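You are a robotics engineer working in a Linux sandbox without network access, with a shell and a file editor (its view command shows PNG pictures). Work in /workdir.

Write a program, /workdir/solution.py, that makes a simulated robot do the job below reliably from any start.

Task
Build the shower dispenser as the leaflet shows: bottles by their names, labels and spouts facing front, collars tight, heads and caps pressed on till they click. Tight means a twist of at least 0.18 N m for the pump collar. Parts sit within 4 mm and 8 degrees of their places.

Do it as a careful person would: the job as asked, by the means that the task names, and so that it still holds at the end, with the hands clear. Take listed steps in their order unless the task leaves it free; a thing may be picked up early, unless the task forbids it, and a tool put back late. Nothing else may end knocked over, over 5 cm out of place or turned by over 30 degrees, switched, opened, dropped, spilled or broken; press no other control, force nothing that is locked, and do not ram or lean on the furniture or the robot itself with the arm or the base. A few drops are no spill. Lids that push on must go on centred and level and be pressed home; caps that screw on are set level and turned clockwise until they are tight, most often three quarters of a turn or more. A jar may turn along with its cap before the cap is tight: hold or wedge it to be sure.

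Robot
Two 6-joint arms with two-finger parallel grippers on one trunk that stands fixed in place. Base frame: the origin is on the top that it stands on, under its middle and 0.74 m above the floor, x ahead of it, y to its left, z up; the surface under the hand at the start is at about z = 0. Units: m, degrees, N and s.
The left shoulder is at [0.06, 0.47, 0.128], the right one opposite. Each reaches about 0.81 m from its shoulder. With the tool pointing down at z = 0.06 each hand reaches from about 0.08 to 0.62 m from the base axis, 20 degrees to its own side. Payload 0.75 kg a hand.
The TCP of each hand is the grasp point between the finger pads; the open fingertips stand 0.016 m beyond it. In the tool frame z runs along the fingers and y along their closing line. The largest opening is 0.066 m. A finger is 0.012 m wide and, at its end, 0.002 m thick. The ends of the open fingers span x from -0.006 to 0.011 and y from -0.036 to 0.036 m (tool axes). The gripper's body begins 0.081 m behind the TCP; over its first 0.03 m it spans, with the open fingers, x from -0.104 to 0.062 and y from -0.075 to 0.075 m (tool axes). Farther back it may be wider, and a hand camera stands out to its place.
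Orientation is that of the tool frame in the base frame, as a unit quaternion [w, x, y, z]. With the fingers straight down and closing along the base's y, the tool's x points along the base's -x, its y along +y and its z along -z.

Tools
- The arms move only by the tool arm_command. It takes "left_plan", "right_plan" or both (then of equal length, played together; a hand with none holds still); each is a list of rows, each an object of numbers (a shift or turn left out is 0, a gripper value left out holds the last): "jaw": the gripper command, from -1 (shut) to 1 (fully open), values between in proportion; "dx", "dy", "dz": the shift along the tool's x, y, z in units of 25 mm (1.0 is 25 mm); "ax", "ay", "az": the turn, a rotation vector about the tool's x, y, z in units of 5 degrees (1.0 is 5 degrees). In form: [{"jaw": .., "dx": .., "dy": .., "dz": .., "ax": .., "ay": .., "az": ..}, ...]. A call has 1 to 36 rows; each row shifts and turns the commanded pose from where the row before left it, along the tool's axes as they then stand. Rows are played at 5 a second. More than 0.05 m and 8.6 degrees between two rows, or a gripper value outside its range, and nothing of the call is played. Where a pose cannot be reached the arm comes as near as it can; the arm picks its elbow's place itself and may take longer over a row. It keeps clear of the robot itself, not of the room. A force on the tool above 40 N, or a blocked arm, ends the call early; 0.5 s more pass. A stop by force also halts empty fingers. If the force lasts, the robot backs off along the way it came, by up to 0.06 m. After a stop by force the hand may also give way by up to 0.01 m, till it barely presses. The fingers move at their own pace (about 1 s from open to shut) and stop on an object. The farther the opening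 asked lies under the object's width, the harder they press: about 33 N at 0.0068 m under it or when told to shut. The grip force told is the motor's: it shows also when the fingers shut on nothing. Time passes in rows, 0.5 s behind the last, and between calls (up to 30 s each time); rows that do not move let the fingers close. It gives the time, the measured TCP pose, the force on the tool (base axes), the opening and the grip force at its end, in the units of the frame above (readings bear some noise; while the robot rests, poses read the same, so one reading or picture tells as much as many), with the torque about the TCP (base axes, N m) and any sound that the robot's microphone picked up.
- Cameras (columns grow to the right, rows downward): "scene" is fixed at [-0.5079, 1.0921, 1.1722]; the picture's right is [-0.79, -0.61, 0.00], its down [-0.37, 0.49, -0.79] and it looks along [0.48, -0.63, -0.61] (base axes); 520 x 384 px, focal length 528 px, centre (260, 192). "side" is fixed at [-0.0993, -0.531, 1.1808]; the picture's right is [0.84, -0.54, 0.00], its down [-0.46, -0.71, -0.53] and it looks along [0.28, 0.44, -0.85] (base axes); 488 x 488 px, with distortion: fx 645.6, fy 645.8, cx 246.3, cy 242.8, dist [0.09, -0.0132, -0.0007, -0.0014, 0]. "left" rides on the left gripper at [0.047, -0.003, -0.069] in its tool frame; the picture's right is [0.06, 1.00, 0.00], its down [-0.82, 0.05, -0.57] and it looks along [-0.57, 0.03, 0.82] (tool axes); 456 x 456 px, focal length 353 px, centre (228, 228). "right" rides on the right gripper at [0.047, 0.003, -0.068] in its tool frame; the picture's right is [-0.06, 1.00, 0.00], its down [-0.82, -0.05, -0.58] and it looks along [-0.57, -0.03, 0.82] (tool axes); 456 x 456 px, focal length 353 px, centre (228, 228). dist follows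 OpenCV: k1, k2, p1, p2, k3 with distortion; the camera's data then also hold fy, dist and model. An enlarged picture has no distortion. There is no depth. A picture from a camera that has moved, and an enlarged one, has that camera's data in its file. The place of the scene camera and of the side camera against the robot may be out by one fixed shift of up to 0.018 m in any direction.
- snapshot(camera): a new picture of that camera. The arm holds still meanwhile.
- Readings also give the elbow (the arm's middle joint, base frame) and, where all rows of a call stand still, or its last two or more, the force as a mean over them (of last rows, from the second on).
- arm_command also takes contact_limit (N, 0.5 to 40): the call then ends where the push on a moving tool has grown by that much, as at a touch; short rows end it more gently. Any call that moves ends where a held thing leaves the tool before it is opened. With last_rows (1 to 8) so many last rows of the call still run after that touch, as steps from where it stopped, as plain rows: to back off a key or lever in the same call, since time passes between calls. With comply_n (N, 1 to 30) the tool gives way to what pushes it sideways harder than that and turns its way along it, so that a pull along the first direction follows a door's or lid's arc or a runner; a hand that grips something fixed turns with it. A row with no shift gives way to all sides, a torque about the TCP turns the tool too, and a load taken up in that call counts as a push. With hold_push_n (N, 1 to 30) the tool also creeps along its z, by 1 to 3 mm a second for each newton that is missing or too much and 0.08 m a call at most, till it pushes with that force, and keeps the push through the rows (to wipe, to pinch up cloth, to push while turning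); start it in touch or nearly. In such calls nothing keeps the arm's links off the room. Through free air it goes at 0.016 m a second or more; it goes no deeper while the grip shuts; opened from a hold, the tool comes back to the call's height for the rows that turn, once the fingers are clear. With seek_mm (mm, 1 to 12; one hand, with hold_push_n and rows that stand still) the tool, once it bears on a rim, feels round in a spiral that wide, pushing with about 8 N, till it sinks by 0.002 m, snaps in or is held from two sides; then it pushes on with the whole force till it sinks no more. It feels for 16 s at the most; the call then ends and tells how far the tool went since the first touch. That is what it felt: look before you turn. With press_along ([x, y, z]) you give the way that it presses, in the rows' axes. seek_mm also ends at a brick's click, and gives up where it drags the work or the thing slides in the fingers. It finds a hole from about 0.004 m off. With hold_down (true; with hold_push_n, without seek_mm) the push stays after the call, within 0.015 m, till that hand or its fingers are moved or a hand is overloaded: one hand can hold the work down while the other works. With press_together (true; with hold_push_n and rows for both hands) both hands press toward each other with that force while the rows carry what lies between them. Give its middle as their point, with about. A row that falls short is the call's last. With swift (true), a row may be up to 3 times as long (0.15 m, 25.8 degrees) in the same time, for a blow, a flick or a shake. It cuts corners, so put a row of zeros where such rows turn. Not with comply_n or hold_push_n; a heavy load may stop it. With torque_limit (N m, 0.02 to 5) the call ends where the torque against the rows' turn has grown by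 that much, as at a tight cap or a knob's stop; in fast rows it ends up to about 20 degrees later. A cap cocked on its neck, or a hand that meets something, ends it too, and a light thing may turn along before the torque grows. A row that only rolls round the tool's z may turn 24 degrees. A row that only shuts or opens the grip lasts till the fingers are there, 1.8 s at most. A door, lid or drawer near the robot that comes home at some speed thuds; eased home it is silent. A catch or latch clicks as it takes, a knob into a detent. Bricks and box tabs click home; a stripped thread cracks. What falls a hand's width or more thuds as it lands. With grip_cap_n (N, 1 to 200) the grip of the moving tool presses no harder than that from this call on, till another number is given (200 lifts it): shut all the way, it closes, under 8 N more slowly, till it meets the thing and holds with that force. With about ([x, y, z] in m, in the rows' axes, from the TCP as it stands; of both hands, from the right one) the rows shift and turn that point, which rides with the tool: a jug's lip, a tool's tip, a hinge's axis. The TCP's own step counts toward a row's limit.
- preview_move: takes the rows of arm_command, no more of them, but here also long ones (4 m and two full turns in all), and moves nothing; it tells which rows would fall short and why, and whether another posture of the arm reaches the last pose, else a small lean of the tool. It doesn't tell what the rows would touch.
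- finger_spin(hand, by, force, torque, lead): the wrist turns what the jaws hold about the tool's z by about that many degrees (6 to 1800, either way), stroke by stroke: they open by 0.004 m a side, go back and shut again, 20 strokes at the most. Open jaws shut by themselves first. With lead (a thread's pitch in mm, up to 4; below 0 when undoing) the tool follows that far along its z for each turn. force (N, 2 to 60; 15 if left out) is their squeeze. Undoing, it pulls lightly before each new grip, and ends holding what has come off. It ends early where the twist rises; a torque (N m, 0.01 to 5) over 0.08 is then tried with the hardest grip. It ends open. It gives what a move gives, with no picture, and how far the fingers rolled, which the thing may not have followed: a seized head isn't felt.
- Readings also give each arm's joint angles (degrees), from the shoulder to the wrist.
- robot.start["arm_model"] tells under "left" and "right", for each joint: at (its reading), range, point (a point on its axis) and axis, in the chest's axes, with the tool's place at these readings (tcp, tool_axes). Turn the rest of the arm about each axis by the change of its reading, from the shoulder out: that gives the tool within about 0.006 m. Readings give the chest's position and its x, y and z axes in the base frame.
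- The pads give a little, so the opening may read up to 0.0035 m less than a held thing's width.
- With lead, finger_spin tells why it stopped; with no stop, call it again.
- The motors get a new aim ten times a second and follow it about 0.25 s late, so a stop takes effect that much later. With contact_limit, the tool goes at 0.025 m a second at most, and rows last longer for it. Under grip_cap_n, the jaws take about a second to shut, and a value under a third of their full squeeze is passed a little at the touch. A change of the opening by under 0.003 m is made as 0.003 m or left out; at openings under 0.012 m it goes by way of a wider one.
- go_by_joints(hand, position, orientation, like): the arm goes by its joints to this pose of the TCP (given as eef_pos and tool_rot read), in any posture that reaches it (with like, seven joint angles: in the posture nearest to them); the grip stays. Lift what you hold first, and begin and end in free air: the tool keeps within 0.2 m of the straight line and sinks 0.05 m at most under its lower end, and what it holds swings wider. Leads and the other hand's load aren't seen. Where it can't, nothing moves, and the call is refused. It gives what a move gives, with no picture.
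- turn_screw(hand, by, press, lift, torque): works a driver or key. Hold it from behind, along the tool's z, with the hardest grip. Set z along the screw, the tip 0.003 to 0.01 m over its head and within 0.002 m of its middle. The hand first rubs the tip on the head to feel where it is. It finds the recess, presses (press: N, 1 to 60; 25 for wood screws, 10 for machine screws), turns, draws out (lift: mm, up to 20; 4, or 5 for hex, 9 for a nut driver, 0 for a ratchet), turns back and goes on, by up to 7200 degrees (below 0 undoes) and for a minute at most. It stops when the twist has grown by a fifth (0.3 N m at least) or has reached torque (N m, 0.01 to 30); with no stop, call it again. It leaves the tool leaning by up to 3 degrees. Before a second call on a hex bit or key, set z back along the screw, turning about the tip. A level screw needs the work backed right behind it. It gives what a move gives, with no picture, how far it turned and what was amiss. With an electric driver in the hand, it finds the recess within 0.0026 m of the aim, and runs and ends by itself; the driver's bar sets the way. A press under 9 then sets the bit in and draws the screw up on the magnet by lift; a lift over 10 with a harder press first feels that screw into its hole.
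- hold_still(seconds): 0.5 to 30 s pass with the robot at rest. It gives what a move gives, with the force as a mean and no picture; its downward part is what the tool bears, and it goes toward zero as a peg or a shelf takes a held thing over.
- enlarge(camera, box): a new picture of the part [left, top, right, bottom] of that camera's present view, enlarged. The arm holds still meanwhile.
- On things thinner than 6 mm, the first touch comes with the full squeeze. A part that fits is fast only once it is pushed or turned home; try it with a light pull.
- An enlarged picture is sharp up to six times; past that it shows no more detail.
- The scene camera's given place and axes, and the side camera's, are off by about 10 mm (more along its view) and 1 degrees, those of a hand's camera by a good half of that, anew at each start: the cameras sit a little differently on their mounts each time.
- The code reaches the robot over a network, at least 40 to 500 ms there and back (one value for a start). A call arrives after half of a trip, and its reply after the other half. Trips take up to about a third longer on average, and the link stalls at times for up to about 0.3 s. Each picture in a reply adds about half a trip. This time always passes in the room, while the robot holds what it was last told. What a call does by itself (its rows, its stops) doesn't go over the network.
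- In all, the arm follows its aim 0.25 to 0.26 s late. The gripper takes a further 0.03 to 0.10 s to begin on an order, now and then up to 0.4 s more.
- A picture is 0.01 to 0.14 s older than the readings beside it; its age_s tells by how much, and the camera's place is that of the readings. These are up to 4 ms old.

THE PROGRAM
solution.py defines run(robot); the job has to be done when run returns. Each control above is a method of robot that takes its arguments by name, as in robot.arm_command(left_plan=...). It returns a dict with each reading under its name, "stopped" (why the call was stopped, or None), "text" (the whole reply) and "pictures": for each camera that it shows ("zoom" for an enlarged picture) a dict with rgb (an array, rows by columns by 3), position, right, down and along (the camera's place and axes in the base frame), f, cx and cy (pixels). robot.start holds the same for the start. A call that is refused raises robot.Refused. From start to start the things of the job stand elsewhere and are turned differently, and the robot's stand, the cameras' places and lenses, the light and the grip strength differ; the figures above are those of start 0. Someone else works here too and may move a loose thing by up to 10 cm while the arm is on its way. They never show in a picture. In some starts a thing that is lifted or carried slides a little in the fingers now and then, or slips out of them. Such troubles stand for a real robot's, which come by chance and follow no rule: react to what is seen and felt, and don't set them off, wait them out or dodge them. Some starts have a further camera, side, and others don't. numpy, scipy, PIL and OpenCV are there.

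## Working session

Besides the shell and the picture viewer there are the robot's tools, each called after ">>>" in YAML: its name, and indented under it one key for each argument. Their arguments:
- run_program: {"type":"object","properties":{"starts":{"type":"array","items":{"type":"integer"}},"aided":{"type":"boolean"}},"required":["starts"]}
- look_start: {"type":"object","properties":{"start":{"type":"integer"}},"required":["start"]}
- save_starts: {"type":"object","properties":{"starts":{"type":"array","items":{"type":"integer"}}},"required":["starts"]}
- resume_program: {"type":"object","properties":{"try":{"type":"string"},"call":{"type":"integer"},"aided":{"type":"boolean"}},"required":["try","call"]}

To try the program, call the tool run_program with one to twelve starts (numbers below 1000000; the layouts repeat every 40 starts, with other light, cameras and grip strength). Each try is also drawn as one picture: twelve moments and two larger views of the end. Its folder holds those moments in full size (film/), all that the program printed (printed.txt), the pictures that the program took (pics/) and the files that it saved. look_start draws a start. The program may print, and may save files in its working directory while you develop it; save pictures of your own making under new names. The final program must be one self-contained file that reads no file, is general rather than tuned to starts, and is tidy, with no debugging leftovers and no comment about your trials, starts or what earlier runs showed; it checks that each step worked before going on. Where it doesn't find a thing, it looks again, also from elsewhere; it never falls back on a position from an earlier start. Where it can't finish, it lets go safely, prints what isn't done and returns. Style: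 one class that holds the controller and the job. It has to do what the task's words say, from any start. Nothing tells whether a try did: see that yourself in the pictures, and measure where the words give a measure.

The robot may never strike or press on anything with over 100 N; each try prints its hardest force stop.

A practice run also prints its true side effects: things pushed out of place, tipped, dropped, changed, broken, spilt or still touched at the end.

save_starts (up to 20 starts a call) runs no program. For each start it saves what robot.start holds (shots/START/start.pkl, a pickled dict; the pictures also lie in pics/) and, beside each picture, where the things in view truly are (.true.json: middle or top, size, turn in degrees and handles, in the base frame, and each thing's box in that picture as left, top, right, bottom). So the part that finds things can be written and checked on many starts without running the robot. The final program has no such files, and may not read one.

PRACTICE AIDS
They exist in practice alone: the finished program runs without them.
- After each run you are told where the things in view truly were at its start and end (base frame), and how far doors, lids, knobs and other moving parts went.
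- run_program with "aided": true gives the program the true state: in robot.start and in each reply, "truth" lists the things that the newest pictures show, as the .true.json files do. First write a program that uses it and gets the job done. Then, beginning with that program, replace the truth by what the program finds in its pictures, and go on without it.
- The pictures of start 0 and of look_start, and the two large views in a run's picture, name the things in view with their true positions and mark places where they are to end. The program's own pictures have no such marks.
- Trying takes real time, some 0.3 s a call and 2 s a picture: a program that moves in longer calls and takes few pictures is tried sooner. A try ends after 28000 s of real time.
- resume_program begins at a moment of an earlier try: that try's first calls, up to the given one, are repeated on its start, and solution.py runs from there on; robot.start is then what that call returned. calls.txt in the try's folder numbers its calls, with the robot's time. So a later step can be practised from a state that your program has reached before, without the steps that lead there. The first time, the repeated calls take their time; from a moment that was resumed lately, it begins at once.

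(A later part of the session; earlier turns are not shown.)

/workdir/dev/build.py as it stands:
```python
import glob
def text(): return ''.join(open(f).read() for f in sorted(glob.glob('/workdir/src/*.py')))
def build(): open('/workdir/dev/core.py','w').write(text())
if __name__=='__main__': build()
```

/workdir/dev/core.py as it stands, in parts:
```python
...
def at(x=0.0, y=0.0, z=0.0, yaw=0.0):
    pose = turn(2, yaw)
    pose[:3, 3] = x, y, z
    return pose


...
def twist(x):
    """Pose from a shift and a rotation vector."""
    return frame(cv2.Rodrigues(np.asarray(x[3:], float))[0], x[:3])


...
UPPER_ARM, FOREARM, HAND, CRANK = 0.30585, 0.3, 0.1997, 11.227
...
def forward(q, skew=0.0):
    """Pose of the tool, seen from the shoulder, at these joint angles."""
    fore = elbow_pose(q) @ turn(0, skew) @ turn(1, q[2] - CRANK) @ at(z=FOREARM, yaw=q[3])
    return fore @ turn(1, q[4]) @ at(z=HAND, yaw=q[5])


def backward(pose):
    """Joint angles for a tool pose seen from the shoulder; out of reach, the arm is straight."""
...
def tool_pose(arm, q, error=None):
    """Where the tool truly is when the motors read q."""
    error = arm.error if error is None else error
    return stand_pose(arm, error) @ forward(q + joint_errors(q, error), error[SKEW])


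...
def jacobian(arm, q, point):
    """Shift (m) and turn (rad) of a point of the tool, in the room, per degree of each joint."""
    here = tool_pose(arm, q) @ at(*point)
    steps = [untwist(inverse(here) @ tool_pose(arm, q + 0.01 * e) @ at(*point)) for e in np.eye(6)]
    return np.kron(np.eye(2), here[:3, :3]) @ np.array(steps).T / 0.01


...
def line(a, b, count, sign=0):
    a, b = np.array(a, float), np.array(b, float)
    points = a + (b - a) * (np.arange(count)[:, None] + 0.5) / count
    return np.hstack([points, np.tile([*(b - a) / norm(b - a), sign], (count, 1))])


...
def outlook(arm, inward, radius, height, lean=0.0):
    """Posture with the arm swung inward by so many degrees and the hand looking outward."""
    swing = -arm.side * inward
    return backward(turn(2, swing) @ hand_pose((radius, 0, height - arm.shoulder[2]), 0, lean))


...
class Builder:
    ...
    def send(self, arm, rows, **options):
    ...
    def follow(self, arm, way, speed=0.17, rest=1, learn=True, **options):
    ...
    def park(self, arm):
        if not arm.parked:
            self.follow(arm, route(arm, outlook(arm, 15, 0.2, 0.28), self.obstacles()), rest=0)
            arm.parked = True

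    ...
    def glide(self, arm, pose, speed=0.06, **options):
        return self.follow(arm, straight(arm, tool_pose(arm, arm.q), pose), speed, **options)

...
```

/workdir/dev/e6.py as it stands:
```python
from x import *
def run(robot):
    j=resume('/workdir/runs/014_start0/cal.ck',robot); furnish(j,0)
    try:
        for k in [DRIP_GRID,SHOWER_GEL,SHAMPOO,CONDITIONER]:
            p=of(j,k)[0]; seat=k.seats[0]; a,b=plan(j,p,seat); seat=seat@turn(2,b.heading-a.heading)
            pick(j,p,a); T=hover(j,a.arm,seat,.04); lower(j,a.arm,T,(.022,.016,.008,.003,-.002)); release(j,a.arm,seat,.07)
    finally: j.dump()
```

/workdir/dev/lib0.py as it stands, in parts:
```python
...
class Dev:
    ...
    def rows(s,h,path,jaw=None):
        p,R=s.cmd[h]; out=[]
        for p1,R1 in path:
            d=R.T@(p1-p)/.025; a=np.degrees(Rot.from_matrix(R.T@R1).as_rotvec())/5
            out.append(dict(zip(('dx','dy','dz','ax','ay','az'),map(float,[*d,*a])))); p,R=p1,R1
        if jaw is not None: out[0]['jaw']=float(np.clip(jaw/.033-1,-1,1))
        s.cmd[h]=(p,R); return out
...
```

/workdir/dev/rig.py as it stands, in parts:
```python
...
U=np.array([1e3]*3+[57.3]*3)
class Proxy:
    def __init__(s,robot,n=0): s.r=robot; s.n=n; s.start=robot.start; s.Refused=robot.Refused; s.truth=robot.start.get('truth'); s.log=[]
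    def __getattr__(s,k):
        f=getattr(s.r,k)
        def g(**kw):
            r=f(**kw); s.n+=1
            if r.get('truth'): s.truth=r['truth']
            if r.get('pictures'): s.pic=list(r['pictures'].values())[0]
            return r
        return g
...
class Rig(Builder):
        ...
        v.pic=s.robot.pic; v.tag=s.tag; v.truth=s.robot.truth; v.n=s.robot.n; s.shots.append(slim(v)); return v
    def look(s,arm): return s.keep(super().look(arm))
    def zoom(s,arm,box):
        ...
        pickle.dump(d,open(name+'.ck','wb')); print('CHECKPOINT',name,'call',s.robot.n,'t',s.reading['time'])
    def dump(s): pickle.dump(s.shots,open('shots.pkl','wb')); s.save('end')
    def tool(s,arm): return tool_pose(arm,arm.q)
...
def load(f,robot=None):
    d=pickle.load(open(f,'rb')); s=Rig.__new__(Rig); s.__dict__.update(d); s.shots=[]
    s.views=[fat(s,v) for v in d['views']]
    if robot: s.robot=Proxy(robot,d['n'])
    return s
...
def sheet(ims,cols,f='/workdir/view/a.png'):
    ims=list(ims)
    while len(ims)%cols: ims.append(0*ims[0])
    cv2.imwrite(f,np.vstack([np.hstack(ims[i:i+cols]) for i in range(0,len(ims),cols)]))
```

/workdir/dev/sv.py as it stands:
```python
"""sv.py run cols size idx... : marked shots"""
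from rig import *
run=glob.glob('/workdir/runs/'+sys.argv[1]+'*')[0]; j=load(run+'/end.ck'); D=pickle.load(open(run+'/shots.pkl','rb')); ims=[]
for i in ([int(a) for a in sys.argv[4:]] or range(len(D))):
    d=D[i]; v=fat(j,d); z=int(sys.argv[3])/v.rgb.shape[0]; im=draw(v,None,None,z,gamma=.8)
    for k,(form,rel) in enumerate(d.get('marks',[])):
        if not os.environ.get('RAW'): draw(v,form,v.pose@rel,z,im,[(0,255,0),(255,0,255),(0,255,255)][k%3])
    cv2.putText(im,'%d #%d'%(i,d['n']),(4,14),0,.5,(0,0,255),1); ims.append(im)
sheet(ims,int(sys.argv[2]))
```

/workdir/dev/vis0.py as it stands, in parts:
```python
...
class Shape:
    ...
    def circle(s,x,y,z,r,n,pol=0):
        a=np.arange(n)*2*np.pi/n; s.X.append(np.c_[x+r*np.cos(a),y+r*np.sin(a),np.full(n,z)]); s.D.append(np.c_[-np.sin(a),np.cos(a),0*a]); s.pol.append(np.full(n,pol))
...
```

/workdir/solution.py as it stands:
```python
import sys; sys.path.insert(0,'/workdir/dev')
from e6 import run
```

```bash
cd /workdir/dev; head -52 ../runs/015_start0/printed.txt | cut -c1-150; python3 sv.py 015 5 330
```

```text
drip grid ('left', 180, 0, np.float64(0.0), [-53.0, -14.0, 148.0, -0.0, 45.0, 30.0]) ('left', 180, 0, np.float64(1.4), [-67.0, 27.0, 88.0, -0.0, 65.0,
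hover #64 [-4.  -2.7  1.   0.3 -0.5 -0.8] F [0.1, 0.5, 4.2] [0.15, 0.12, 0.02] w 0.066 0.0 
 seen [ 1.5  9.5  0.2  0.  -0.  -0. ] 0.54 64
 down #68 [ 2.1  0.6 -1.4  0.2 -0.1 -0.1] F [-0.2, -0.6, 4.4] [0.2, 0.1, -0.01] w 0.0419 0.1 
 down #69 [-1.1 -0.1  0.  -0.1  0.  -0.2] F [-0.7, 0.0, 3.1] [0.06, 0.1, 0.03] w 0.0419 0.0 
 settle #70 [ 1.   0.4 -0.2 -0.1  0.   0.3] F [-0.5, -1.6, 4.2] [0.16, 0.12, 0.02] w 0.0419 0.1 
 settle #71 [-0.3 -0.3 -0.7 -0.2  0.2 -0.1] F [1.6, 0.3, 1.2] [0.0, 0.0, 0.03] w 0.0419 0.0 
shut #72 [-0.4 -0.1 -1.   0.   0.2 -0.1] F [-0.9, 1.1, 1.1] [-0.19, -0.12, 0.0] w 0.0248 32.5 
 in hand [ 0.1 -0.2 -0.8 -0.4 -0.1  0.3] 0.47 67
 up #74 [-0.6 -0.9  1.   0.2 -0.1 -0.1] F [1.1, 0.2, -5.6] [-0.2, -0.12, 0.05] w 0.0248 32.6 
 up #75 [ 0.7  1.9  0.2 -0.  -0.4  0.4] F [0.1, -1.4, -6.3] [-0.13, -0.18, -0.02] w 0.0248 33.0 
 in hand [-0.1 -0.2 -0.7 -0.3 -0.   0. ] 0.44 67
 settle #78 [-0.2  0.1 -4.3  0.5  0.   0. ] F [3.4, -7.8, -0.4] [0.16, 0.1, -0.01] w 0.0248 32.3 
 settle #79 [ 1.3  0.7 -3.2 -0.1 -0.1  0. ] F [2.8, -8.4, -0.9] [0.04, 0.06, 0.0] w 0.0248 32.2 
 in hand [-0.1 -0.   1.1  0.4 -0.1  0.1] 0.44 67
 base [ 0.2 -0.6  0.2  0.  -0.   0. ] 0.93 46
 z22 #81 [ 0.4  0.1  5.9 -0.3 -0.1 -0.1] F [1.5, -2.3, 2.9] [0.22, 0.04, -0.01] w 0.0248 31.6 
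 z16 #82 [-0.7 -0.9  0.8 -0.2 -0.1 -0.1] F [0.2, -1.2, 2.3] [0.17, 0.12, 0.06] w 0.0248 32.9 
 z8 #83 [ 1.8  0.4  0.3 -0.2 -0.1  0.3] F [0.5, -2.2, 3.7] [0.2, 0.14, 0.02] w 0.0248 32.7 
 z3 #84 [ 0.5 -0.2  1.6  0.1 -0.   0.1] F [0.5, 0.7, 5.0] [-0.07, 0.13, 0.07] w 0.0248 32.4 
 z-2 #85 [ 0.3 -0.5  5.  -0.2 -0.1  0.2] F [1.8, -1.5, 17.8] [0.48, 0.36, 0.05] w 0.0248 32.2 
open #86 [247.7  45.1  47.3] F [1.8, -4.0, 0.9] [0.2, 0.06, -0.02] w 0.0356 0.0 
 placed [ 0.7  1.6  1.7  1.7 -0.2  0. ] 0.37 69
 TRUE {'centre': [0.244, 0.039, 0.032], 'yaw': -90.0, 'tilt': 2, 'foot_top_z': [0.022, 0.041]}
shower gel ('left', 180, 10, np.float64(0.23), [-40.0, 26.0, 83.0, -8.0, 77.0, 134.0]) ('left', 180, 10, np.float64(0.82), [-63.0, 35.0, 64.0, -5.0, 7
hover #90 [ 3.1  0.8  8.2 -1.  -0.6  0.3] F [1.1, 0.1, 2.8] [0.14, 0.12, -0.04] w 0.0657 0.1 
 seen [ 0.8 -0.5 -3.   0.1  0.1 -0.9] 0.52 104
 down #94 [-2.7 -0.4 -2.6  0.2  0.3 -0.4] F [-3.2, 3.2, 0.3] [-0.13, -0.14, 0.03] w 0.0617 0.1 
 down #95 [ 1.8  0.6  2.7 -0.1 -0.2  0.1] F [0.7, -1.5, 3.6] [0.2, 0.16, -0.05] w 0.0617 0.1 
 settle #96 [-1.5 -0.8 -0.2 -0.2 -0.2 -0.1] F [0.8, -1.2, 3.2] [0.15, 0.17, -0.04] w 0.0617 0.1 
 settle #97 [ 0.   0.7 -1.5  0.1  0.2  0.1] F [-6.3, 5.4, -1.9] [-0.15, -0.15, -0.02] w 0.0617 0.0 
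shut #98 [ 0.1  1.  -1.3  0.3  0.4  0.1] F [-5.9, 4.6, -0.3] [-0.02, -0.09, 0.0] w 0.0449 32.4 
 in hand [ 0.6 -0.4  2.5 -0.6  0.2 -0.1] 0.49 104
 up #100 [-0.2  0.2 -5.4  0.6  0.7 -0.3] F [0.3, 0.1, -4.5] [-0.16, -0.17, 0.02] w 0.0449 32.6 
 up #101 [-1.  -0.5  0.1  0.1  0.2  0.1] F [-0.2, 0.4, -4.6] [-0.15, -0.21, 0.04] w 0.0449 32.1 
 in hand [ 0.3  0.   0.5 -0.1  0.2 -0.3] 0.56 106
 settle #104 [ 0.8 -0.1  0.7  0.1  0.1  0.1] F [6.0, -12.1, 1.9] [0.23, 0.06, -0.02] w 0.0449 32.3 
 in hand [ 0.1  1.2 -0.   0.6 -0.  -0.1] 0.51 105
 base [ 0.7 -1.2 -0.5  0.  -0.   0.1] 0.64 25
 z22 #106 [ 1.   1.4 -1.1 -0.3 -0.1  0.3] F [-0.3, 0.9, 0.2] [0.01, -0.07, 0.02] w 0.0449 32.5 
 z16 #107 [-0.1 -1.1  7.9 -0.8 -0.3 -0. ] F [-5.7, 10.3, -3.2] [-0.14, -0.14, 0.06] w 0.0449 33.0 
 z8 #108 [-1.1 -0.1  1.6 -0.1 -0.2 -0.1] F [1.3, -2.3, 2.6] [0.17, 0.1, -0.05] w 0.0449 32.1 
 z3 #109 [-0.  -0.1  0.5 -0.2 -0.1 -0.2] F [0.2, -1.4, 2.8] [0.21, 0.09, -0.02] w 0.0449 31.9 
 z-2 #110 [ 0.1  0.3  3.3 -0.1  0.1 -0. ] F [-0.5, -1.0, 11.0] [0.52, -0.1, -0.01] w 0.0449 32.4 
open #111 [304.  -26.3  95.1] F [1.1, -2.9, 1.1] [0.18, -0.01, 0.0] w 0.0558 0.0 
 placed [ 0.5  0.1 -0.4  0.6  0.1 -1. ] 0.57 100
 TRUE {'centre': [0.301, -0.022, 0.078], 'yaw': -89.0, 'tilt': 0, 'foot_top_z': [0.022, 0.134]}
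shampoo ('left', 180, 0, np.float64(0.0), [-27.0, 8.0, 110.0, -0.0, 61.0, -111.0]) ('left', 180, 0, np.float64(0.0), [-56.0, 16.0, 93.0, -0.0, 69.0, 3
hover #115 [-1.7 -0.4  4.6 -0.8 -0.4  0.2] F [1.0, 0.3, 2.8] [0.14, 0.19, -0.04] w 0.0657 0.1 
 seen [ 3.6  0.3 -0.8  0.   0.  -0.8] 0.61 127
 down #119 [ 0.8 -0.2  0.2 -0.3  0.2 -0.1] F [0.3, -1.2, 3.6] [0.06, 0.22, -0.01] w 0.0617 0.0 
 down #120 [ 0.5 -1.9 -0.1  0.  -0.2 -0.4] F [1.2, 0.5, 3.4] [0.05, 0.21, 0.02] w 0.0617 0.1 
```

View /workdir/view/a.png

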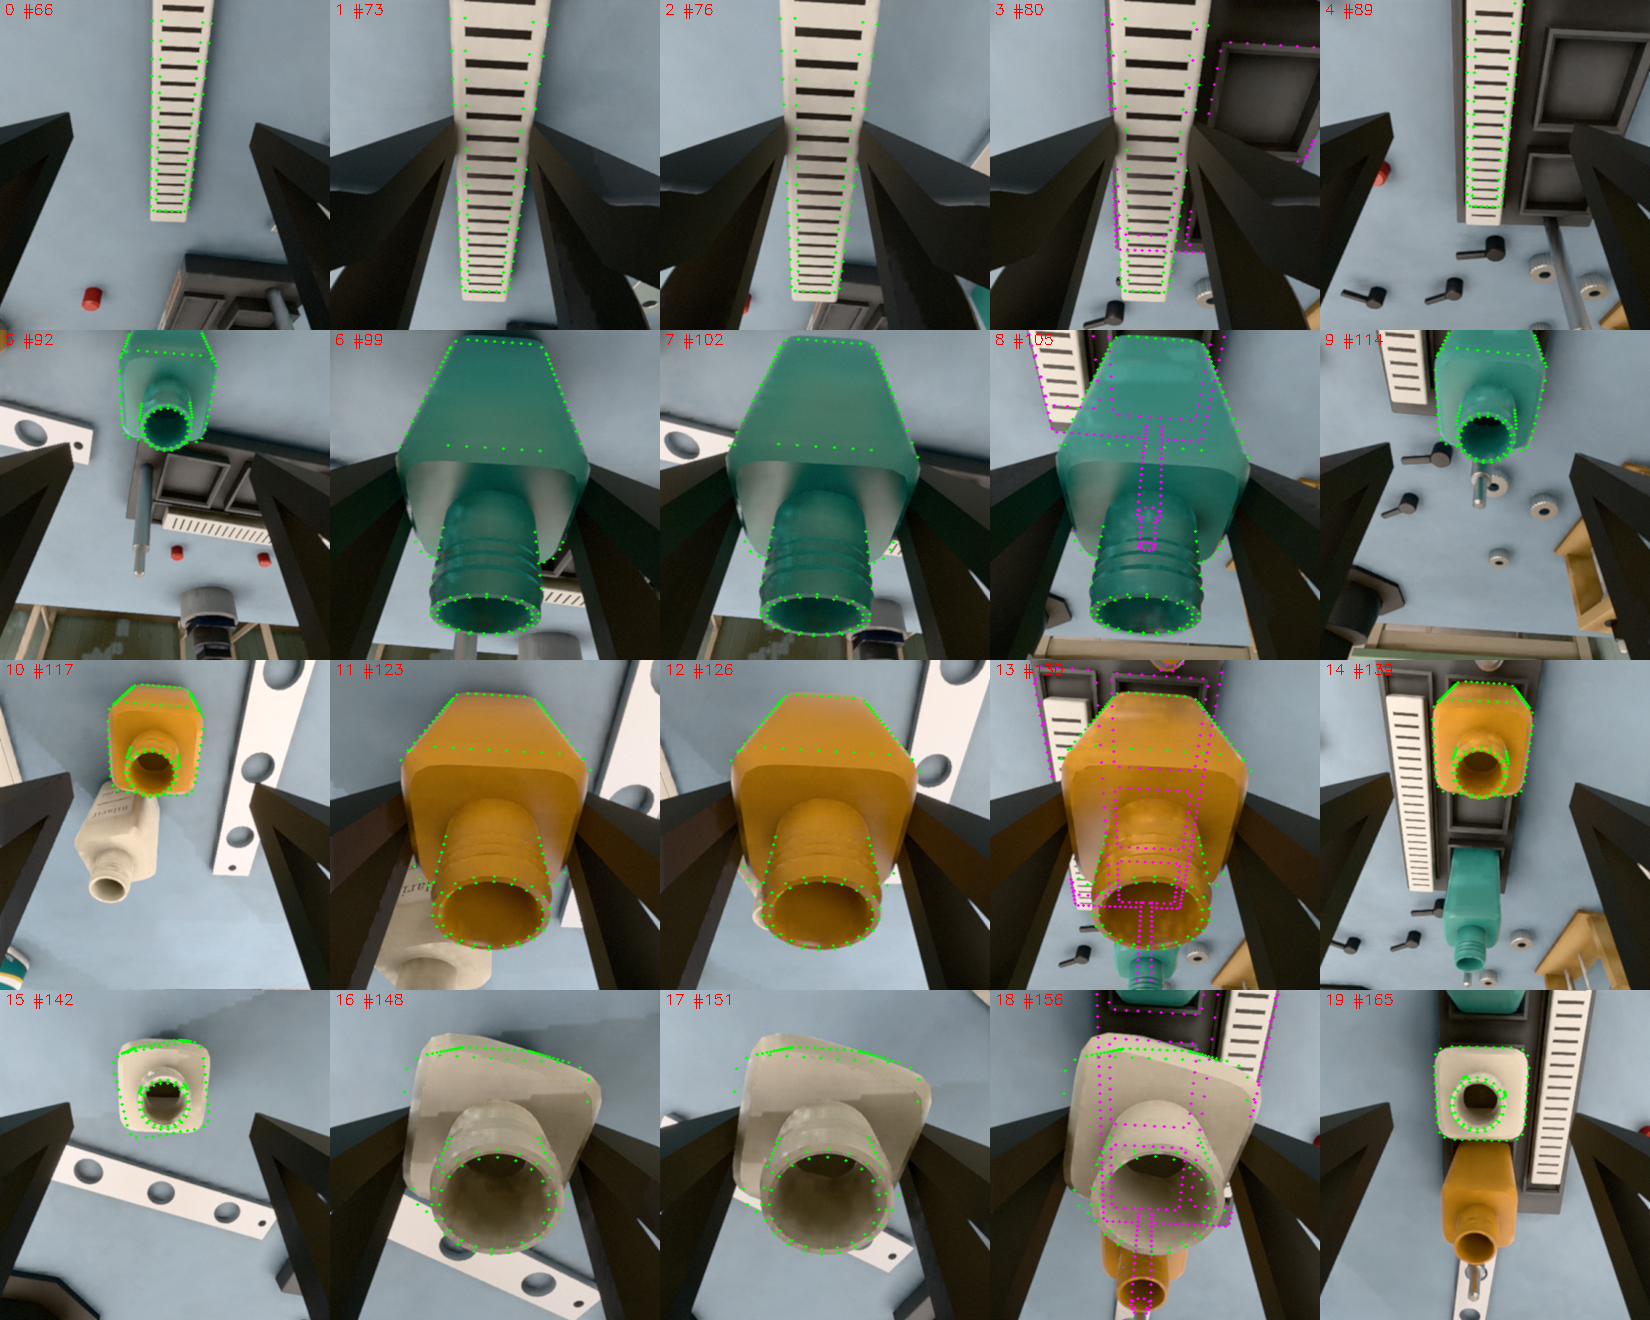

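```bash
cd /workdir/dev; python3 - <<'E'
s=open('rig.py').read()
s=s.replace('''    def look(s,arm)''','''    def send(s,arm,rows,**o):
        q0=arm.q.copy(); c=arm.command.copy(); r=super().send(arm,rows,**o); h=arm.name
        LOG.append(dict(arm=h,q0=q0,q=arm.q.copy(),c=c,d=arm.direction.copy(),n=len(rows),jaw='jaw' in rows[0],F=s.reading[h+'_ft_force']+s.reading[h+'_ft_torque'],t=s.reading['time'],call=s.robot.n,tag=s.tag)); return r
    def look(s,arm)''')
s=s.replace("class Proxy","LOG=[]\nclass Proxy").replace("def dump(s): ","def dump(s): pickle.dump(LOG,open('log.pkl','wb')); ")
open('rig.py','w').write(s)
E
cat > e7.py <<'E'
from rig import *
def run(robot):
    j=Rig(robot); rng=np.random.default_rng(1); j.park(j.arms[1])
    for arm in j.arms:
        arm.parked=False
        for i in range(12):
            r=rng.uniform(.28,.57); q=outlook(arm,rng.uniform(66,72),r,rng.uniform(.19,.21),rng.uniform(0,20)+(r>.5)*10); q[5]=rng.uniform(-60,60); q[3]=rng.uniform(-10,10)
            j.tag='far'; j.follow(arm,[q],rest=1); T=tool_pose(arm,q); j.tag='near'
            for z in(-.015,-.022,-.026,-.028,-.02,0,-.004,-.02,-.02):
                j.glide(arm,at(*rng.normal(0,.001,2),z)@T)
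            j.tag='wait'; j.send(arm,[{'dz':0.}]*8)
        j.park(arm)
    j.dump()
E
sed -i 's/e6/e7/' ../solution.py
```

```text
(no output)
```

>>> run_program:
  starts: [0,1,3,4]
  aided: true

```text
start 0: the program ran to its end; ended at 393 s after 267 calls; force stops 0; side effects: none; picture: runs/016_start0/film.png
truly, at the start (base frame, m): lock bar middle [0.311, 0.341, 0.004], turned -95.0 degrees; drip grid middle [0.186, 0.314, 0.007], turned -82.0 degrees; shampoo dispenser bottle middle [0.391, 0.299, 0.056], turned 84.0 degrees; soap pump middle [0.478, -0.16, 0.074], turned -100.0 degrees; conditioner dispenser bottle middle [0.422, 0.369, 0.056], turned 12.0 degrees; soap pump middle [0.469, -0.21, 0.074], turned -100.0 degrees; shower gel dispenser bottle middle [0.393, 0.166, 0.056], turned -171.0 degrees; soap pump middle [0.46, -0.259, 0.074], turned -100.0 degrees; pump collar middle [0.313, -0.155, 0.008], turned -59.0 degrees; pump head middle [0.244, -0.125, 0.009], turned -80.0 degrees; pump collar middle [0.376, -0.187, 0.008], turned -70.0 degrees; pump head middle [0.107, -0.215, 0.009], turned -121.0 degrees; pump collar middle [0.336, -0.307, 0.008], turned -54.0 degrees; pump head middle [0.203, -0.206, 0.009], turned -59.0 degrees; lock cap middle [0.147, 0.095, 0.008], turned -50.0 degrees; lock cap middle [0.157, -0.034, 0.008], turned -61.0 degrees
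truly, at the end (base frame, m): lock bar middle [0.311, 0.341, 0.004], turned -95.0 degrees; drip grid middle [0.186, 0.314, 0.007], turned -82.0 degrees; shampoo dispenser bottle middle [0.391, 0.299, 0.056], turned 84.0 degrees; soap pump middle [0.478, -0.16, 0.074], turned -100.0 degrees; conditioner dispenser bottle middle [0.422, 0.369, 0.056], turned 12.0 degrees; soap pump middle [0.469, -0.21, 0.074], turned -100.0 degrees; shower gel dispenser bottle middle [0.393, 0.166, 0.056], turned -171.0 degrees; soap pump middle [0.46, -0.259, 0.074], turned -100.0 degrees; pump collar middle [0.313, -0.155, 0.008], turned -59.0 degrees; pump head middle [0.244, -0.125, 0.009], turned -80.0 degrees; pump collar middle [0.376, -0.187, 0.008], turned -70.0 degrees; pump head middle [0.107, -0.215, 0.009], turned -121.0 degrees; pump collar middle [0.336, -0.307, 0.008], turned -54.0 degrees; pump head middle [0.203, -0.206, 0.009], turned -59.0 degrees; lock cap middle [0.147, 0.095, 0.008], turned -50.0 degrees; lock cap middle [0.157, -0.034, 0.008], turned -61.0 degrees
CHECKPOINT end call 267 t 392.9

start 1: the program ran to its end; ended at 396 s after 267 calls; force stops 0; side effects: none; picture: runs/016_start1/film.png
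truly, at the start (base frame, m): lock bar middle [0.198, 0.236, 0.004], turned -102.0 degrees; drip grid middle [0.051, 0.223, 0.007], turned -77.0 degrees; shampoo dispenser bottle middle [0.304, 0.199, 0.056], turned 89.0 degrees; soap pump middle [0.38, -0.314, 0.074], turned -87.0 degrees; conditioner dispenser bottle middle [0.401, 0.252, 0.056], turned -5.0 degrees; soap pump middle [0.383, -0.364, 0.074], turned -87.0 degrees; shower gel dispenser bottle middle [0.321, 0.123, 0.056], turned -110.0 degrees; soap pump middle [0.385, -0.414, 0.074], turned -87.0 degrees; pump collar middle [0.257, -0.312, 0.008], turned -71.0 degrees; pump head middle [0.095, -0.275, 0.009], turned -112.0 degrees; pump collar middle [0.296, -0.376, 0.008], turned -103.0 degrees; pump head middle [0.171, -0.286, 0.009], turned -85.0 degrees; pump collar middle [0.247, -0.46, 0.008], turned -118.0 degrees; pump head middle [0.189, -0.365, 0.009], turned 144.0 degrees; lock cap middle [0.11, -0.068, 0.008], turned -63.0 degrees; lock cap middle [0.07, -0.157, 0.008], turned -33.0 degrees
truly, at the end (base frame, m): lock bar middle [0.198, 0.236, 0.004], turned -102.0 degrees; drip grid middle [0.051, 0.223, 0.007], turned -77.0 degrees; shampoo dispenser bottle middle [0.304, 0.199, 0.056], turned 89.0 degrees; soap pump middle [0.38, -0.314, 0.074], turned -87.0 degrees; conditioner dispenser bottle middle [0.401, 0.252, 0.056], turned -5.0 degrees; soap pump middle [0.383, -0.364, 0.074], turned -87.0 degrees; shower gel dispenser bottle middle [0.321, 0.123, 0.056], turned -110.0 degrees; soap pump middle [0.385, -0.414, 0.074], turned -87.0 degrees; pump collar middle [0.257, -0.312, 0.008], turned -71.0 degrees; pump head middle [0.095, -0.275, 0.009], turned -112.0 degrees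; pump collar middle [0.296, -0.376, 0.008], turned -103.0 degrees; pump head middle [0.171, -0.286, 0.009], turned -85.0 degrees; pump collar middle [0.247, -0.46, 0.008], turned -118.0 degrees; pump head middle [0.189, -0.365, 0.009], turned 144.0 degrees; lock cap middle [0.11, -0.068, 0.008], turned -63.0 degrees; lock cap middle [0.07, -0.157, 0.008], turned -33.0 degrees
CHECKPOINT end call 267 t 395.9

start 3: the program ran to its end; ended at 474 s after 267 calls; force stops 0; side effects: none; picture: runs/016_start3/film.png
truly, at the start (base frame, m): lock bar middle [0.185, 0.219, 0.004], turned -8.0 degrees; drip grid middle [0.487, 0.148, 0.007], turned -109.0 degrees; shampoo dispenser bottle middle [0.362, 0.223, 0.056], turned 77.0 degrees; soap pump middle [0.477, -0.136, 0.074], turned -89.0 degrees; conditioner dispenser bottle middle [0.295, 0.356, 0.056], turned -41.0 degrees; soap pump middle [0.477, -0.186, 0.074], turned -89.0 degrees; shower gel dispenser bottle middle [0.395, 0.131, 0.056], turned -55.0 degrees; soap pump middle [0.478, -0.236, 0.074], turned -89.0 degrees; pump collar middle [0.38, -0.192, 0.008], turned -105.0 degrees; pump head middle [0.105, -0.091, 0.009], turned -97.0 degrees; pump collar middle [0.296, -0.244, 0.008], turned -96.0 degrees; pump head middle [0.183, -0.194, 0.009], turned -46.0 degrees; pump collar middle [0.374, -0.342, 0.008], turned -121.0 degrees; pump head middle [0.296, -0.353, 0.009], turned -87.0 degrees; lock cap middle [0.189, 0.055, 0.008], turned 82.0 degrees; lock cap middle [0.245, -0.172, 0.008], turned 82.0 degrees
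truly, at the end (base frame, m): lock bar middle [0.185, 0.219, 0.004], turned -8.0 degrees; drip grid middle [0.487, 0.148, 0.007], turned -109.0 degrees; shampoo dispenser bottle middle [0.362, 0.223, 0.056], turned 77.0 degrees; soap pump middle [0.477, -0.136, 0.074], turned -89.0 degrees; conditioner dispenser bottle middle [0.295, 0.356, 0.056], turned -41.0 degrees; soap pump middle [0.477, -0.186, 0.074], turned -89.0 degrees; shower gel dispenser bottle middle [0.395, 0.131, 0.056], turned -55.0 degrees; soap pump middle [0.478, -0.236, 0.074], turned -89.0 degrees; pump collar middle [0.38, -0.192, 0.008], turned -105.0 degrees; pump head middle [0.105, -0.091, 0.009], turned -97.0 degrees; pump collar middle [0.296, -0.244, 0.008], turned -96.0 degrees; pump head middle [0.183, -0.194, 0.009], turned -46.0 degrees; pump collar middle [0.374, -0.342, 0.008], turned -121.0 degrees; pump head middle [0.296, -0.353, 0.009], turned -87.0 degrees; lock cap middle [0.189, 0.055, 0.008], turned 82.0 degrees; lock cap middle [0.245, -0.172, 0.008], turned 82.0 degrees
CHECKPOINT end call 267 t 474.1

start 4: the program ran to its end; ended at 391 s after 267 calls; force stops 0; side effects: none; picture: runs/016_start4/film.png
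truly, at the start (base frame, m): lock bar middle [0.261, 0.381, 0.004], turned -92.0 degrees; drip grid middle [0.005, 0.242, 0.007], turned -161.0 degrees; shampoo dispenser bottle middle [0.347, 0.355, 0.056], turned -101.0 degrees; soap pump middle [0.421, -0.157, 0.074], turned -117.0 degrees; conditioner dispenser bottle middle [0.349, 0.451, 0.056], turned -115.0 degrees; soap pump middle [0.398, -0.202, 0.074], turned -117.0 degrees; shower gel dispenser bottle middle [0.349, 0.171, 0.056], turned -32.0 degrees; soap pump middle [0.375, -0.246, 0.074], turned -117.0 degrees; pump collar middle [0.334, -0.062, 0.008], turned -26.0 degrees; pump head middle [0.091, 0.034, 0.009], turned 28.0 degrees; pump collar middle [0.265, -0.152, 0.008], turned -108.0 degrees; pump head middle [0.186, -0.147, 0.009], turned -148.0 degrees; pump collar middle [0.275, -0.228, 0.008], turned -83.0 degrees; pump head middle [0.059, -0.143, 0.009], turned -63.0 degrees; lock cap middle [0.087, 0.116, 0.008], turned -57.0 degrees; lock cap middle [0.139, -0.078, 0.008], turned 60.0 degrees
truly, at the end (base frame, m): lock bar middle [0.261, 0.381, 0.004], turned -92.0 degrees; drip grid middle [0.005, 0.242, 0.007], turned -161.0 degrees; shampoo dispenser bottle middle [0.347, 0.355, 0.056], turned -101.0 degrees; soap pump middle [0.421, -0.157, 0.074], turned -117.0 degrees; conditioner dispenser bottle middle [0.349, 0.451, 0.056], turned -115.0 degrees; soap pump middle [0.398, -0.202, 0.074], turned -117.0 degrees; shower gel dispenser bottle middle [0.349, 0.171, 0.056], turned -32.0 degrees; soap pump middle [0.375, -0.246, 0.074], turned -117.0 degrees; pump collar middle [0.334, -0.062, 0.008], turned -26.0 degrees; pump head middle [0.091, 0.034, 0.009], turned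 28.0 degrees; pump collar middle [0.265, -0.152, 0.008], turned -108.0 degrees; pump head middle [0.186, -0.147, 0.009], turned -148.0 degrees; pump collar middle [0.275, -0.228, 0.008], turned -83.0 degrees; pump head middle [0.059, -0.143, 0.009], turned -63.0 degrees; lock cap middle [0.087, 0.116, 0.008], turned -57.0 degrees; lock cap middle [0.139, -0.078, 0.008], turned 60.0 degrees
CHECKPOINT end call 267 t 390.7
```

```bash
cd /workdir/dev; cat > f1.py <<'E'
from rig import *
def grav(q):
    u,f,h=np.sin(np.radians([q[1]+CRANK,q[1]+q[2],q[1]+q[2]+q[4]])); return u,f,h
W,H=270,200; rows=[]
for s in(0,1,3):
  L=pickle.load(open(f'../runs/016_start{s}/log.pkl','rb'))
  for a in('left','right'):
    ims=[]
    for k in range(6):
        im=np.full((H,W,3),255,np.uint8); D=[l for l in L if l['arm']==a]
        y=np.array([l['c'][k]-l['q'][k] for l in D]); x=np.array([grav(l['q'])[[0,0,1,2,2,2][k]] for l in D]); m=np.array([l['q'][k]-l['q0'][k] for l in D]); sc=[150,45,100,150,150,150][k]; y0=round(np.median(y)*2)/2
        for g in np.arange(-4,4,.5): cv2.line(im,(0,int(H/2-(g-y0)*sc)),(W,int(H/2-(g-y0)*sc)),(0,0,0) if g==0 else (210,210,210))
        for l,xx,yy,mm in zip(D,x,y,m):
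            col=(0,160,0) if l['tag']=='far' else (0,200,255) if l['tag']=='wait' else (170,170,170) if abs(mm)<.15 else (0,0,255) if mm>0 else (255,0,0)
            cv2.circle(im,(int(10+(xx-x.min())/np.ptp(x)*(W-20)),int(H/2-(yy-y0)*sc)),2,col,-1)
        cv2.putText(im,f'{s}{a[0]} j{k} {x.min():.2f}..{x.max():.2f}',(2,12),0,.4,(0,0,0)); im[-1]=0; im[:,-1]=0; ims.append(im)
    rows+=ims
sheet(rows,6)
E
python3 f1.py
```

```text
(no output)
```

View /workdir/view/a.png

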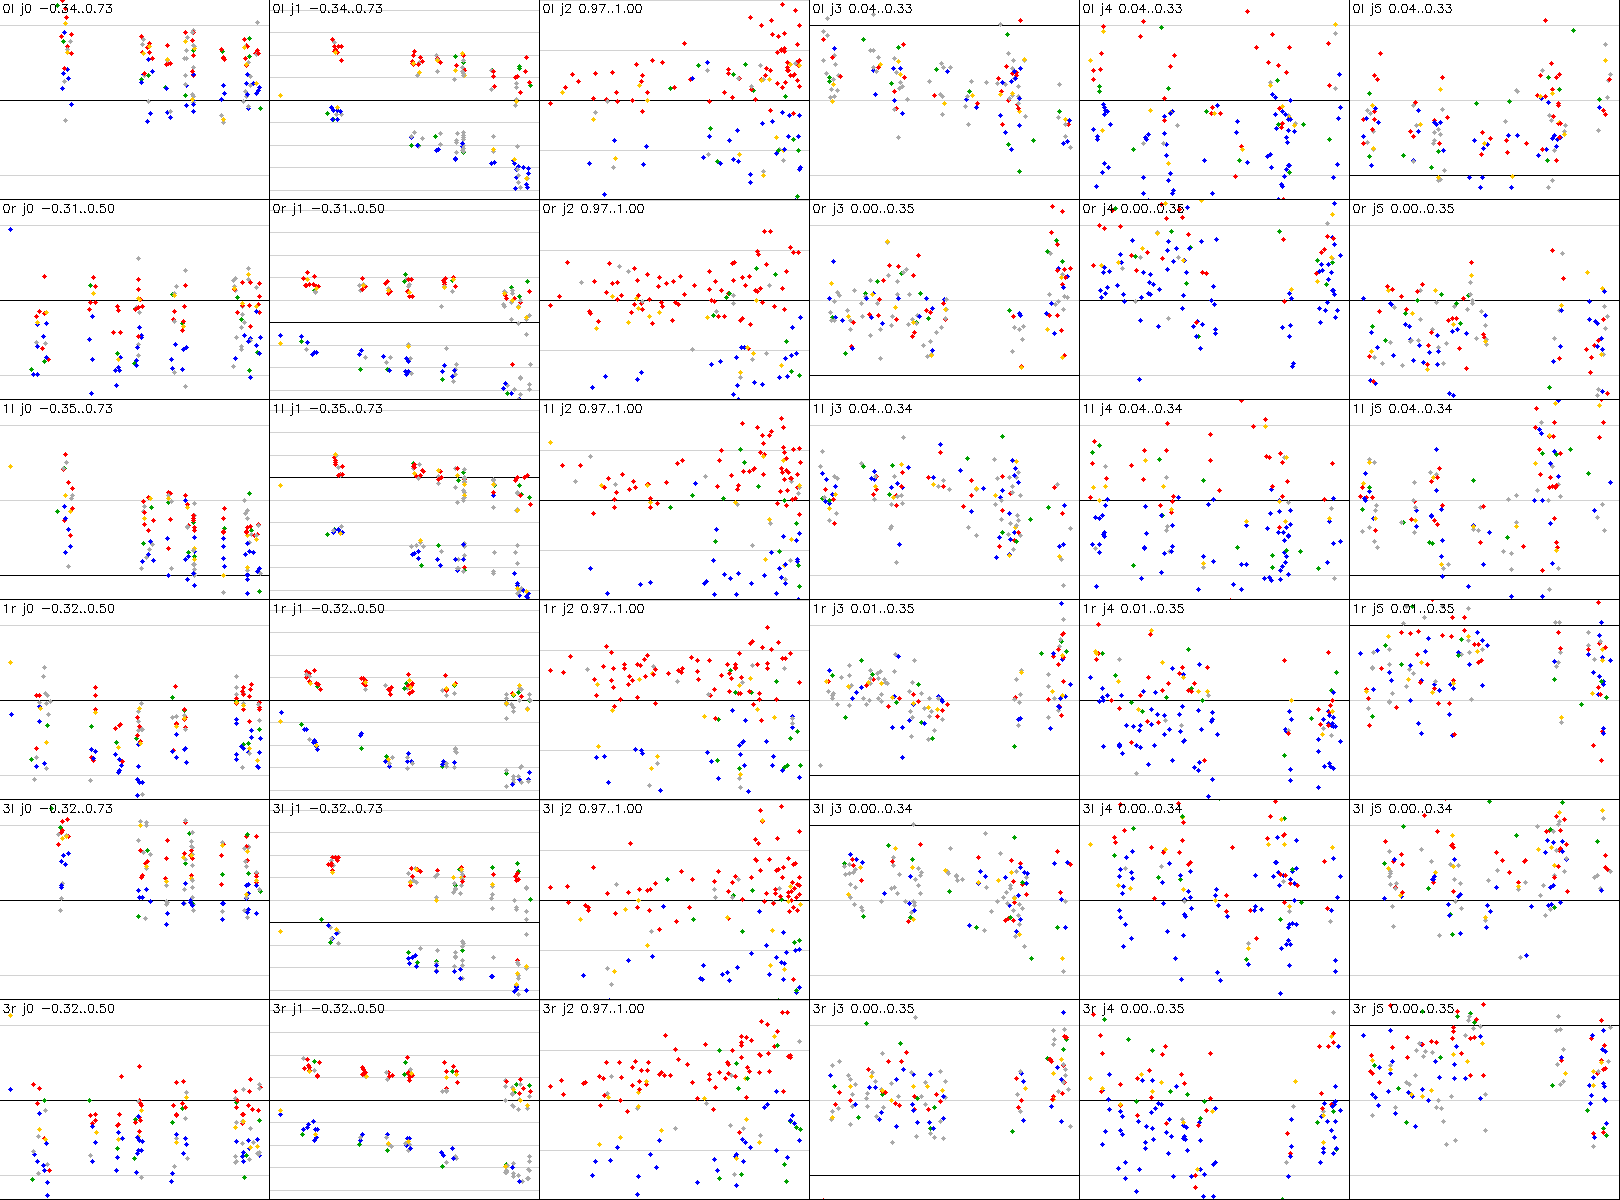

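```bash
cd /workdir/dev; cat > f2.py <<'E'
from rig import *
from scipy.optimize import least_squares
def load_of(q): return np.sin(np.radians(q[1]+CRANK))+.6*np.sin(np.radians(q[1]+q[2]))
W,H=270,200; rows=[]
for s in(0,1,3,4):
  L=pickle.load(open(f'../runs/016_start{s}/log.pkl','rb')); j=load(f'../runs/016_start{s}/end.ck')
  for arm in j.arms:
    D=[l for l in L if l['arm']==arm.name]
    Q=np.array([l['q'] for l in D]); M=Q-np.array([l['q0'] for l in D]); C=np.array([l['c'] for l in D]); T=-np.array([jacobian(arm,l['q'],(0,0,0)).T@l['F'] for l in D])*57.3
    g=np.array([load_of(q) for q in Q]); f=np.sin(np.radians(Q[:,1]+Q[:,2])); h=np.sin(np.radians(Q[:,1]+Q[:,2]+Q[:,4])); FC=[forward(c) for c in C]
    def res(x):
        E=twist(x[:6]*.01); R=np.array([backward(E@c) for c in FC])-Q-T*x[6:12]; R[:,1]-=x[12]*g; R[:,2]-=x[13]*(f+.2*h); R[:,4]-=x[14]*h; return R.ravel()
    o=least_squares(res,np.r_[np.zeros(6),1/np.array([.72,4.3,4,.25,1.7,.3]),0,0,0]); R=o.fun.reshape(-1,6)
    X=np.array([jacobian(arm,q,(0,0,0))@r for q,r in zip(Q,R)])*U
    print(s,arm.name[0],'E',(o.x[:6]*.01*U).round(2),'K',(1/o.x[6:12]).round(2),'sag',o.x[12:].round(2),'res',R.std(0).round(2),'cart',X.std(0).round(2))
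    out=[]
    for k in range(6):
        m=abs(M[:,k])>.3; d=np.sign(M[m,k]); A=np.c_[d*0+1,d] if k!=1 else np.c_[d*0+1,d,g[m],d*g[m]]; c=np.linalg.lstsq(A,T[m,k],rcond=None)[0]; out.append(f'{c.round(2)} {(A@c-T[m,k]).std():.2f}')
    print('    ',*out)
    if s<2:
      for k in range(6):
        im=np.full((H,W,3),255,np.uint8); sc=H*.45/abs(T[:,k]).max(); cv2.line(im,(0,H//2),(W,H//2),(0,0,0))
        for l,xx,yy,mm in zip(D,g,T[:,k],M[:,k]):
            col=(0,160,0) if l['tag']=='far' else (0,200,255) if l['tag']=='wait' else (170,170,170) if abs(mm)<.15 else (0,0,255) if mm>0 else (255,0,0)
            cv2.circle(im,(int(10+(xx-g.min())/np.ptp(g)*(W-20)),int(H/2-yy*sc)),2,col,-1)
        cv2.putText(im,f'{s}{arm.name[0]} j{k} max {abs(T[:,k]).max():.2f}',(2,12),0,.4,(0,0,0)); im[-1]=0; im[:,-1]=0; rows.append(im)
sheet(rows,6)
E
python3 f2.py
```

```text
0 l E [-0.24 -0.73  0.77 -0.92 -0.7   0.08] K [ 4.3  10.87  5.7  12.26 -9.49  0.72] sag [-1.18 -0.39  0.28] res [0.17 0.89 0.29 0.17 0.28 0.21] cart [1.18 0.98 7.98 0.89 0.36 0.18]
     [-0.03  0.18] 0.19 [ 0.78  1.58 -0.94 -1.59] 0.95 [-0.1   1.97] 1.00 [-0.  0.] 0.14 [ 0.09 -0.86] 1.13 [-0.  0.] 0.02
0 r E [ 1.28  1.2  -1.7   0.7  -0.74 -0.02] K [ 2.93  2.31  4.7   9.92 -8.15  0.52] sag [-0.82 -0.36 -0.4 ] res [0.19 0.74 0.25 0.19 0.24 0.26] cart [1.12 0.85 5.78 0.75 0.35 0.19]
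     [0.  0.2] 0.22 [ 0.25  0.95 -0.34 -0.43] 0.87 [-0.03  1.93] 0.77 [-0.03 -0.03] 0.15 [ 0.18 -0.38] 0.87 [0.   0.01] 0.02
1 l E [ 1.1   0.01  0.82  0.08 -0.91  0.15] K [   6.03 1554.79    5.47   80.05   -8.98    1.04] sag [-1.06 -0.41  0.3 ] res [0.17 0.91 0.27 0.16 0.26 0.2 ] cart [1.21 0.98 8.01 0.91 0.34 0.17]
     [-0.    0.09] 0.30 [ 1.08  2.31 -1.25 -2.69] 0.83 [-0.17  2.45] 1.03 [0.02 0.  ] 0.11 [-0.08 -1.09] 1.20 [-0.    0.01] 0.03
1 r E [ 1.35  0.05 -0.1   0.1  -0.59  0.03] K [  3.91   2.31   4.62   5.71 -15.47   0.6 ] sag [-0.87 -0.25 -0.58] res [0.18 0.66 0.24 0.16 0.21 0.24] cart [1.   0.8  5.2  0.68 0.3  0.18]
     [0.01 0.14] 0.22 [ 0.95  0.7  -1.8   0.05] 0.72 [-0.04  1.68] 0.67 [-0.03  0.01] 0.16 [ 0.13 -0.39] 0.73 [-0.  0.] 0.03
3 l E [ 0.83 -1.   -1.5  -1.15 -0.83 -0.02] K [  4.5    4.9    5.83  -5.75 -11.46   0.43] sag [-1.06 -0.32 -0.45] res [0.17 0.92 0.31 0.16 0.25 0.2 ] cart [1.29 0.93 8.21 0.94 0.38 0.19]
     [0.02 0.19] 0.33 [ 0.5   1.77 -0.42 -1.78] 0.95 [-0.    1.95] 1.05 [ 0.   -0.01] 0.14 [ 0.13 -0.88] 1.06 [0.   0.01] 0.02
3 r E [ 1.79  1.47  0.09  0.58 -0.79  0.01] K [  3.67   2.37   4.71 107.19 -15.     0.42] sag [-0.98 -0.54 -0.28] res [0.17 0.71 0.23 0.17 0.25 0.23] cart [0.98 0.81 5.57 0.74 0.33 0.19]
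     [-0.    0.23] 0.20 [ 0.75  0.63 -1.29 -0.13] 0.75 [0.05 1.67] 0.78 [-0.   -0.03] 0.16 [ 0.2  -0.39] 0.79 [ 0.01 -0.  ] 0.03
4 l E [ 0.18 -0.02  1.54 -0.42 -0.54  0.07] K [ 6.2   5.48  6.41  7.46 -9.78  0.4 ] sag [-1.06 -0.31  0.4 ] res [0.17 0.9  0.28 0.21 0.27 0.27] cart [1.18 0.95 8.06 0.89 0.37 0.21]
     [-0.04  0.1 ] 0.22 [ 0.62  1.43 -0.66 -1.4 ] 0.83 [0.04 1.81] 1.03 [-0.  0.] 0.11 [ 0.07 -0.79] 1.10 [0.01 0.01] 0.02
4 r E [ 0.82  1.01 -0.84  1.04 -0.72  0.04] K [  4.73   2.05   4.87  -7.6  -18.61   3.43] sag [-1.08 -0.35 -0.44] res [0.15 0.68 0.24 0.21 0.26 0.27] cart [0.87 0.61 5.61 0.72 0.34 0.2 ]
     [-0.03  0.13] 0.23 [ 0.56  0.64 -0.87  0.07] 0.70 [0.02 1.58] 0.82 [-0.04  0.01] 0.10 [ 0.12 -0.29] 0.82 [0. 0.] 0.02
```

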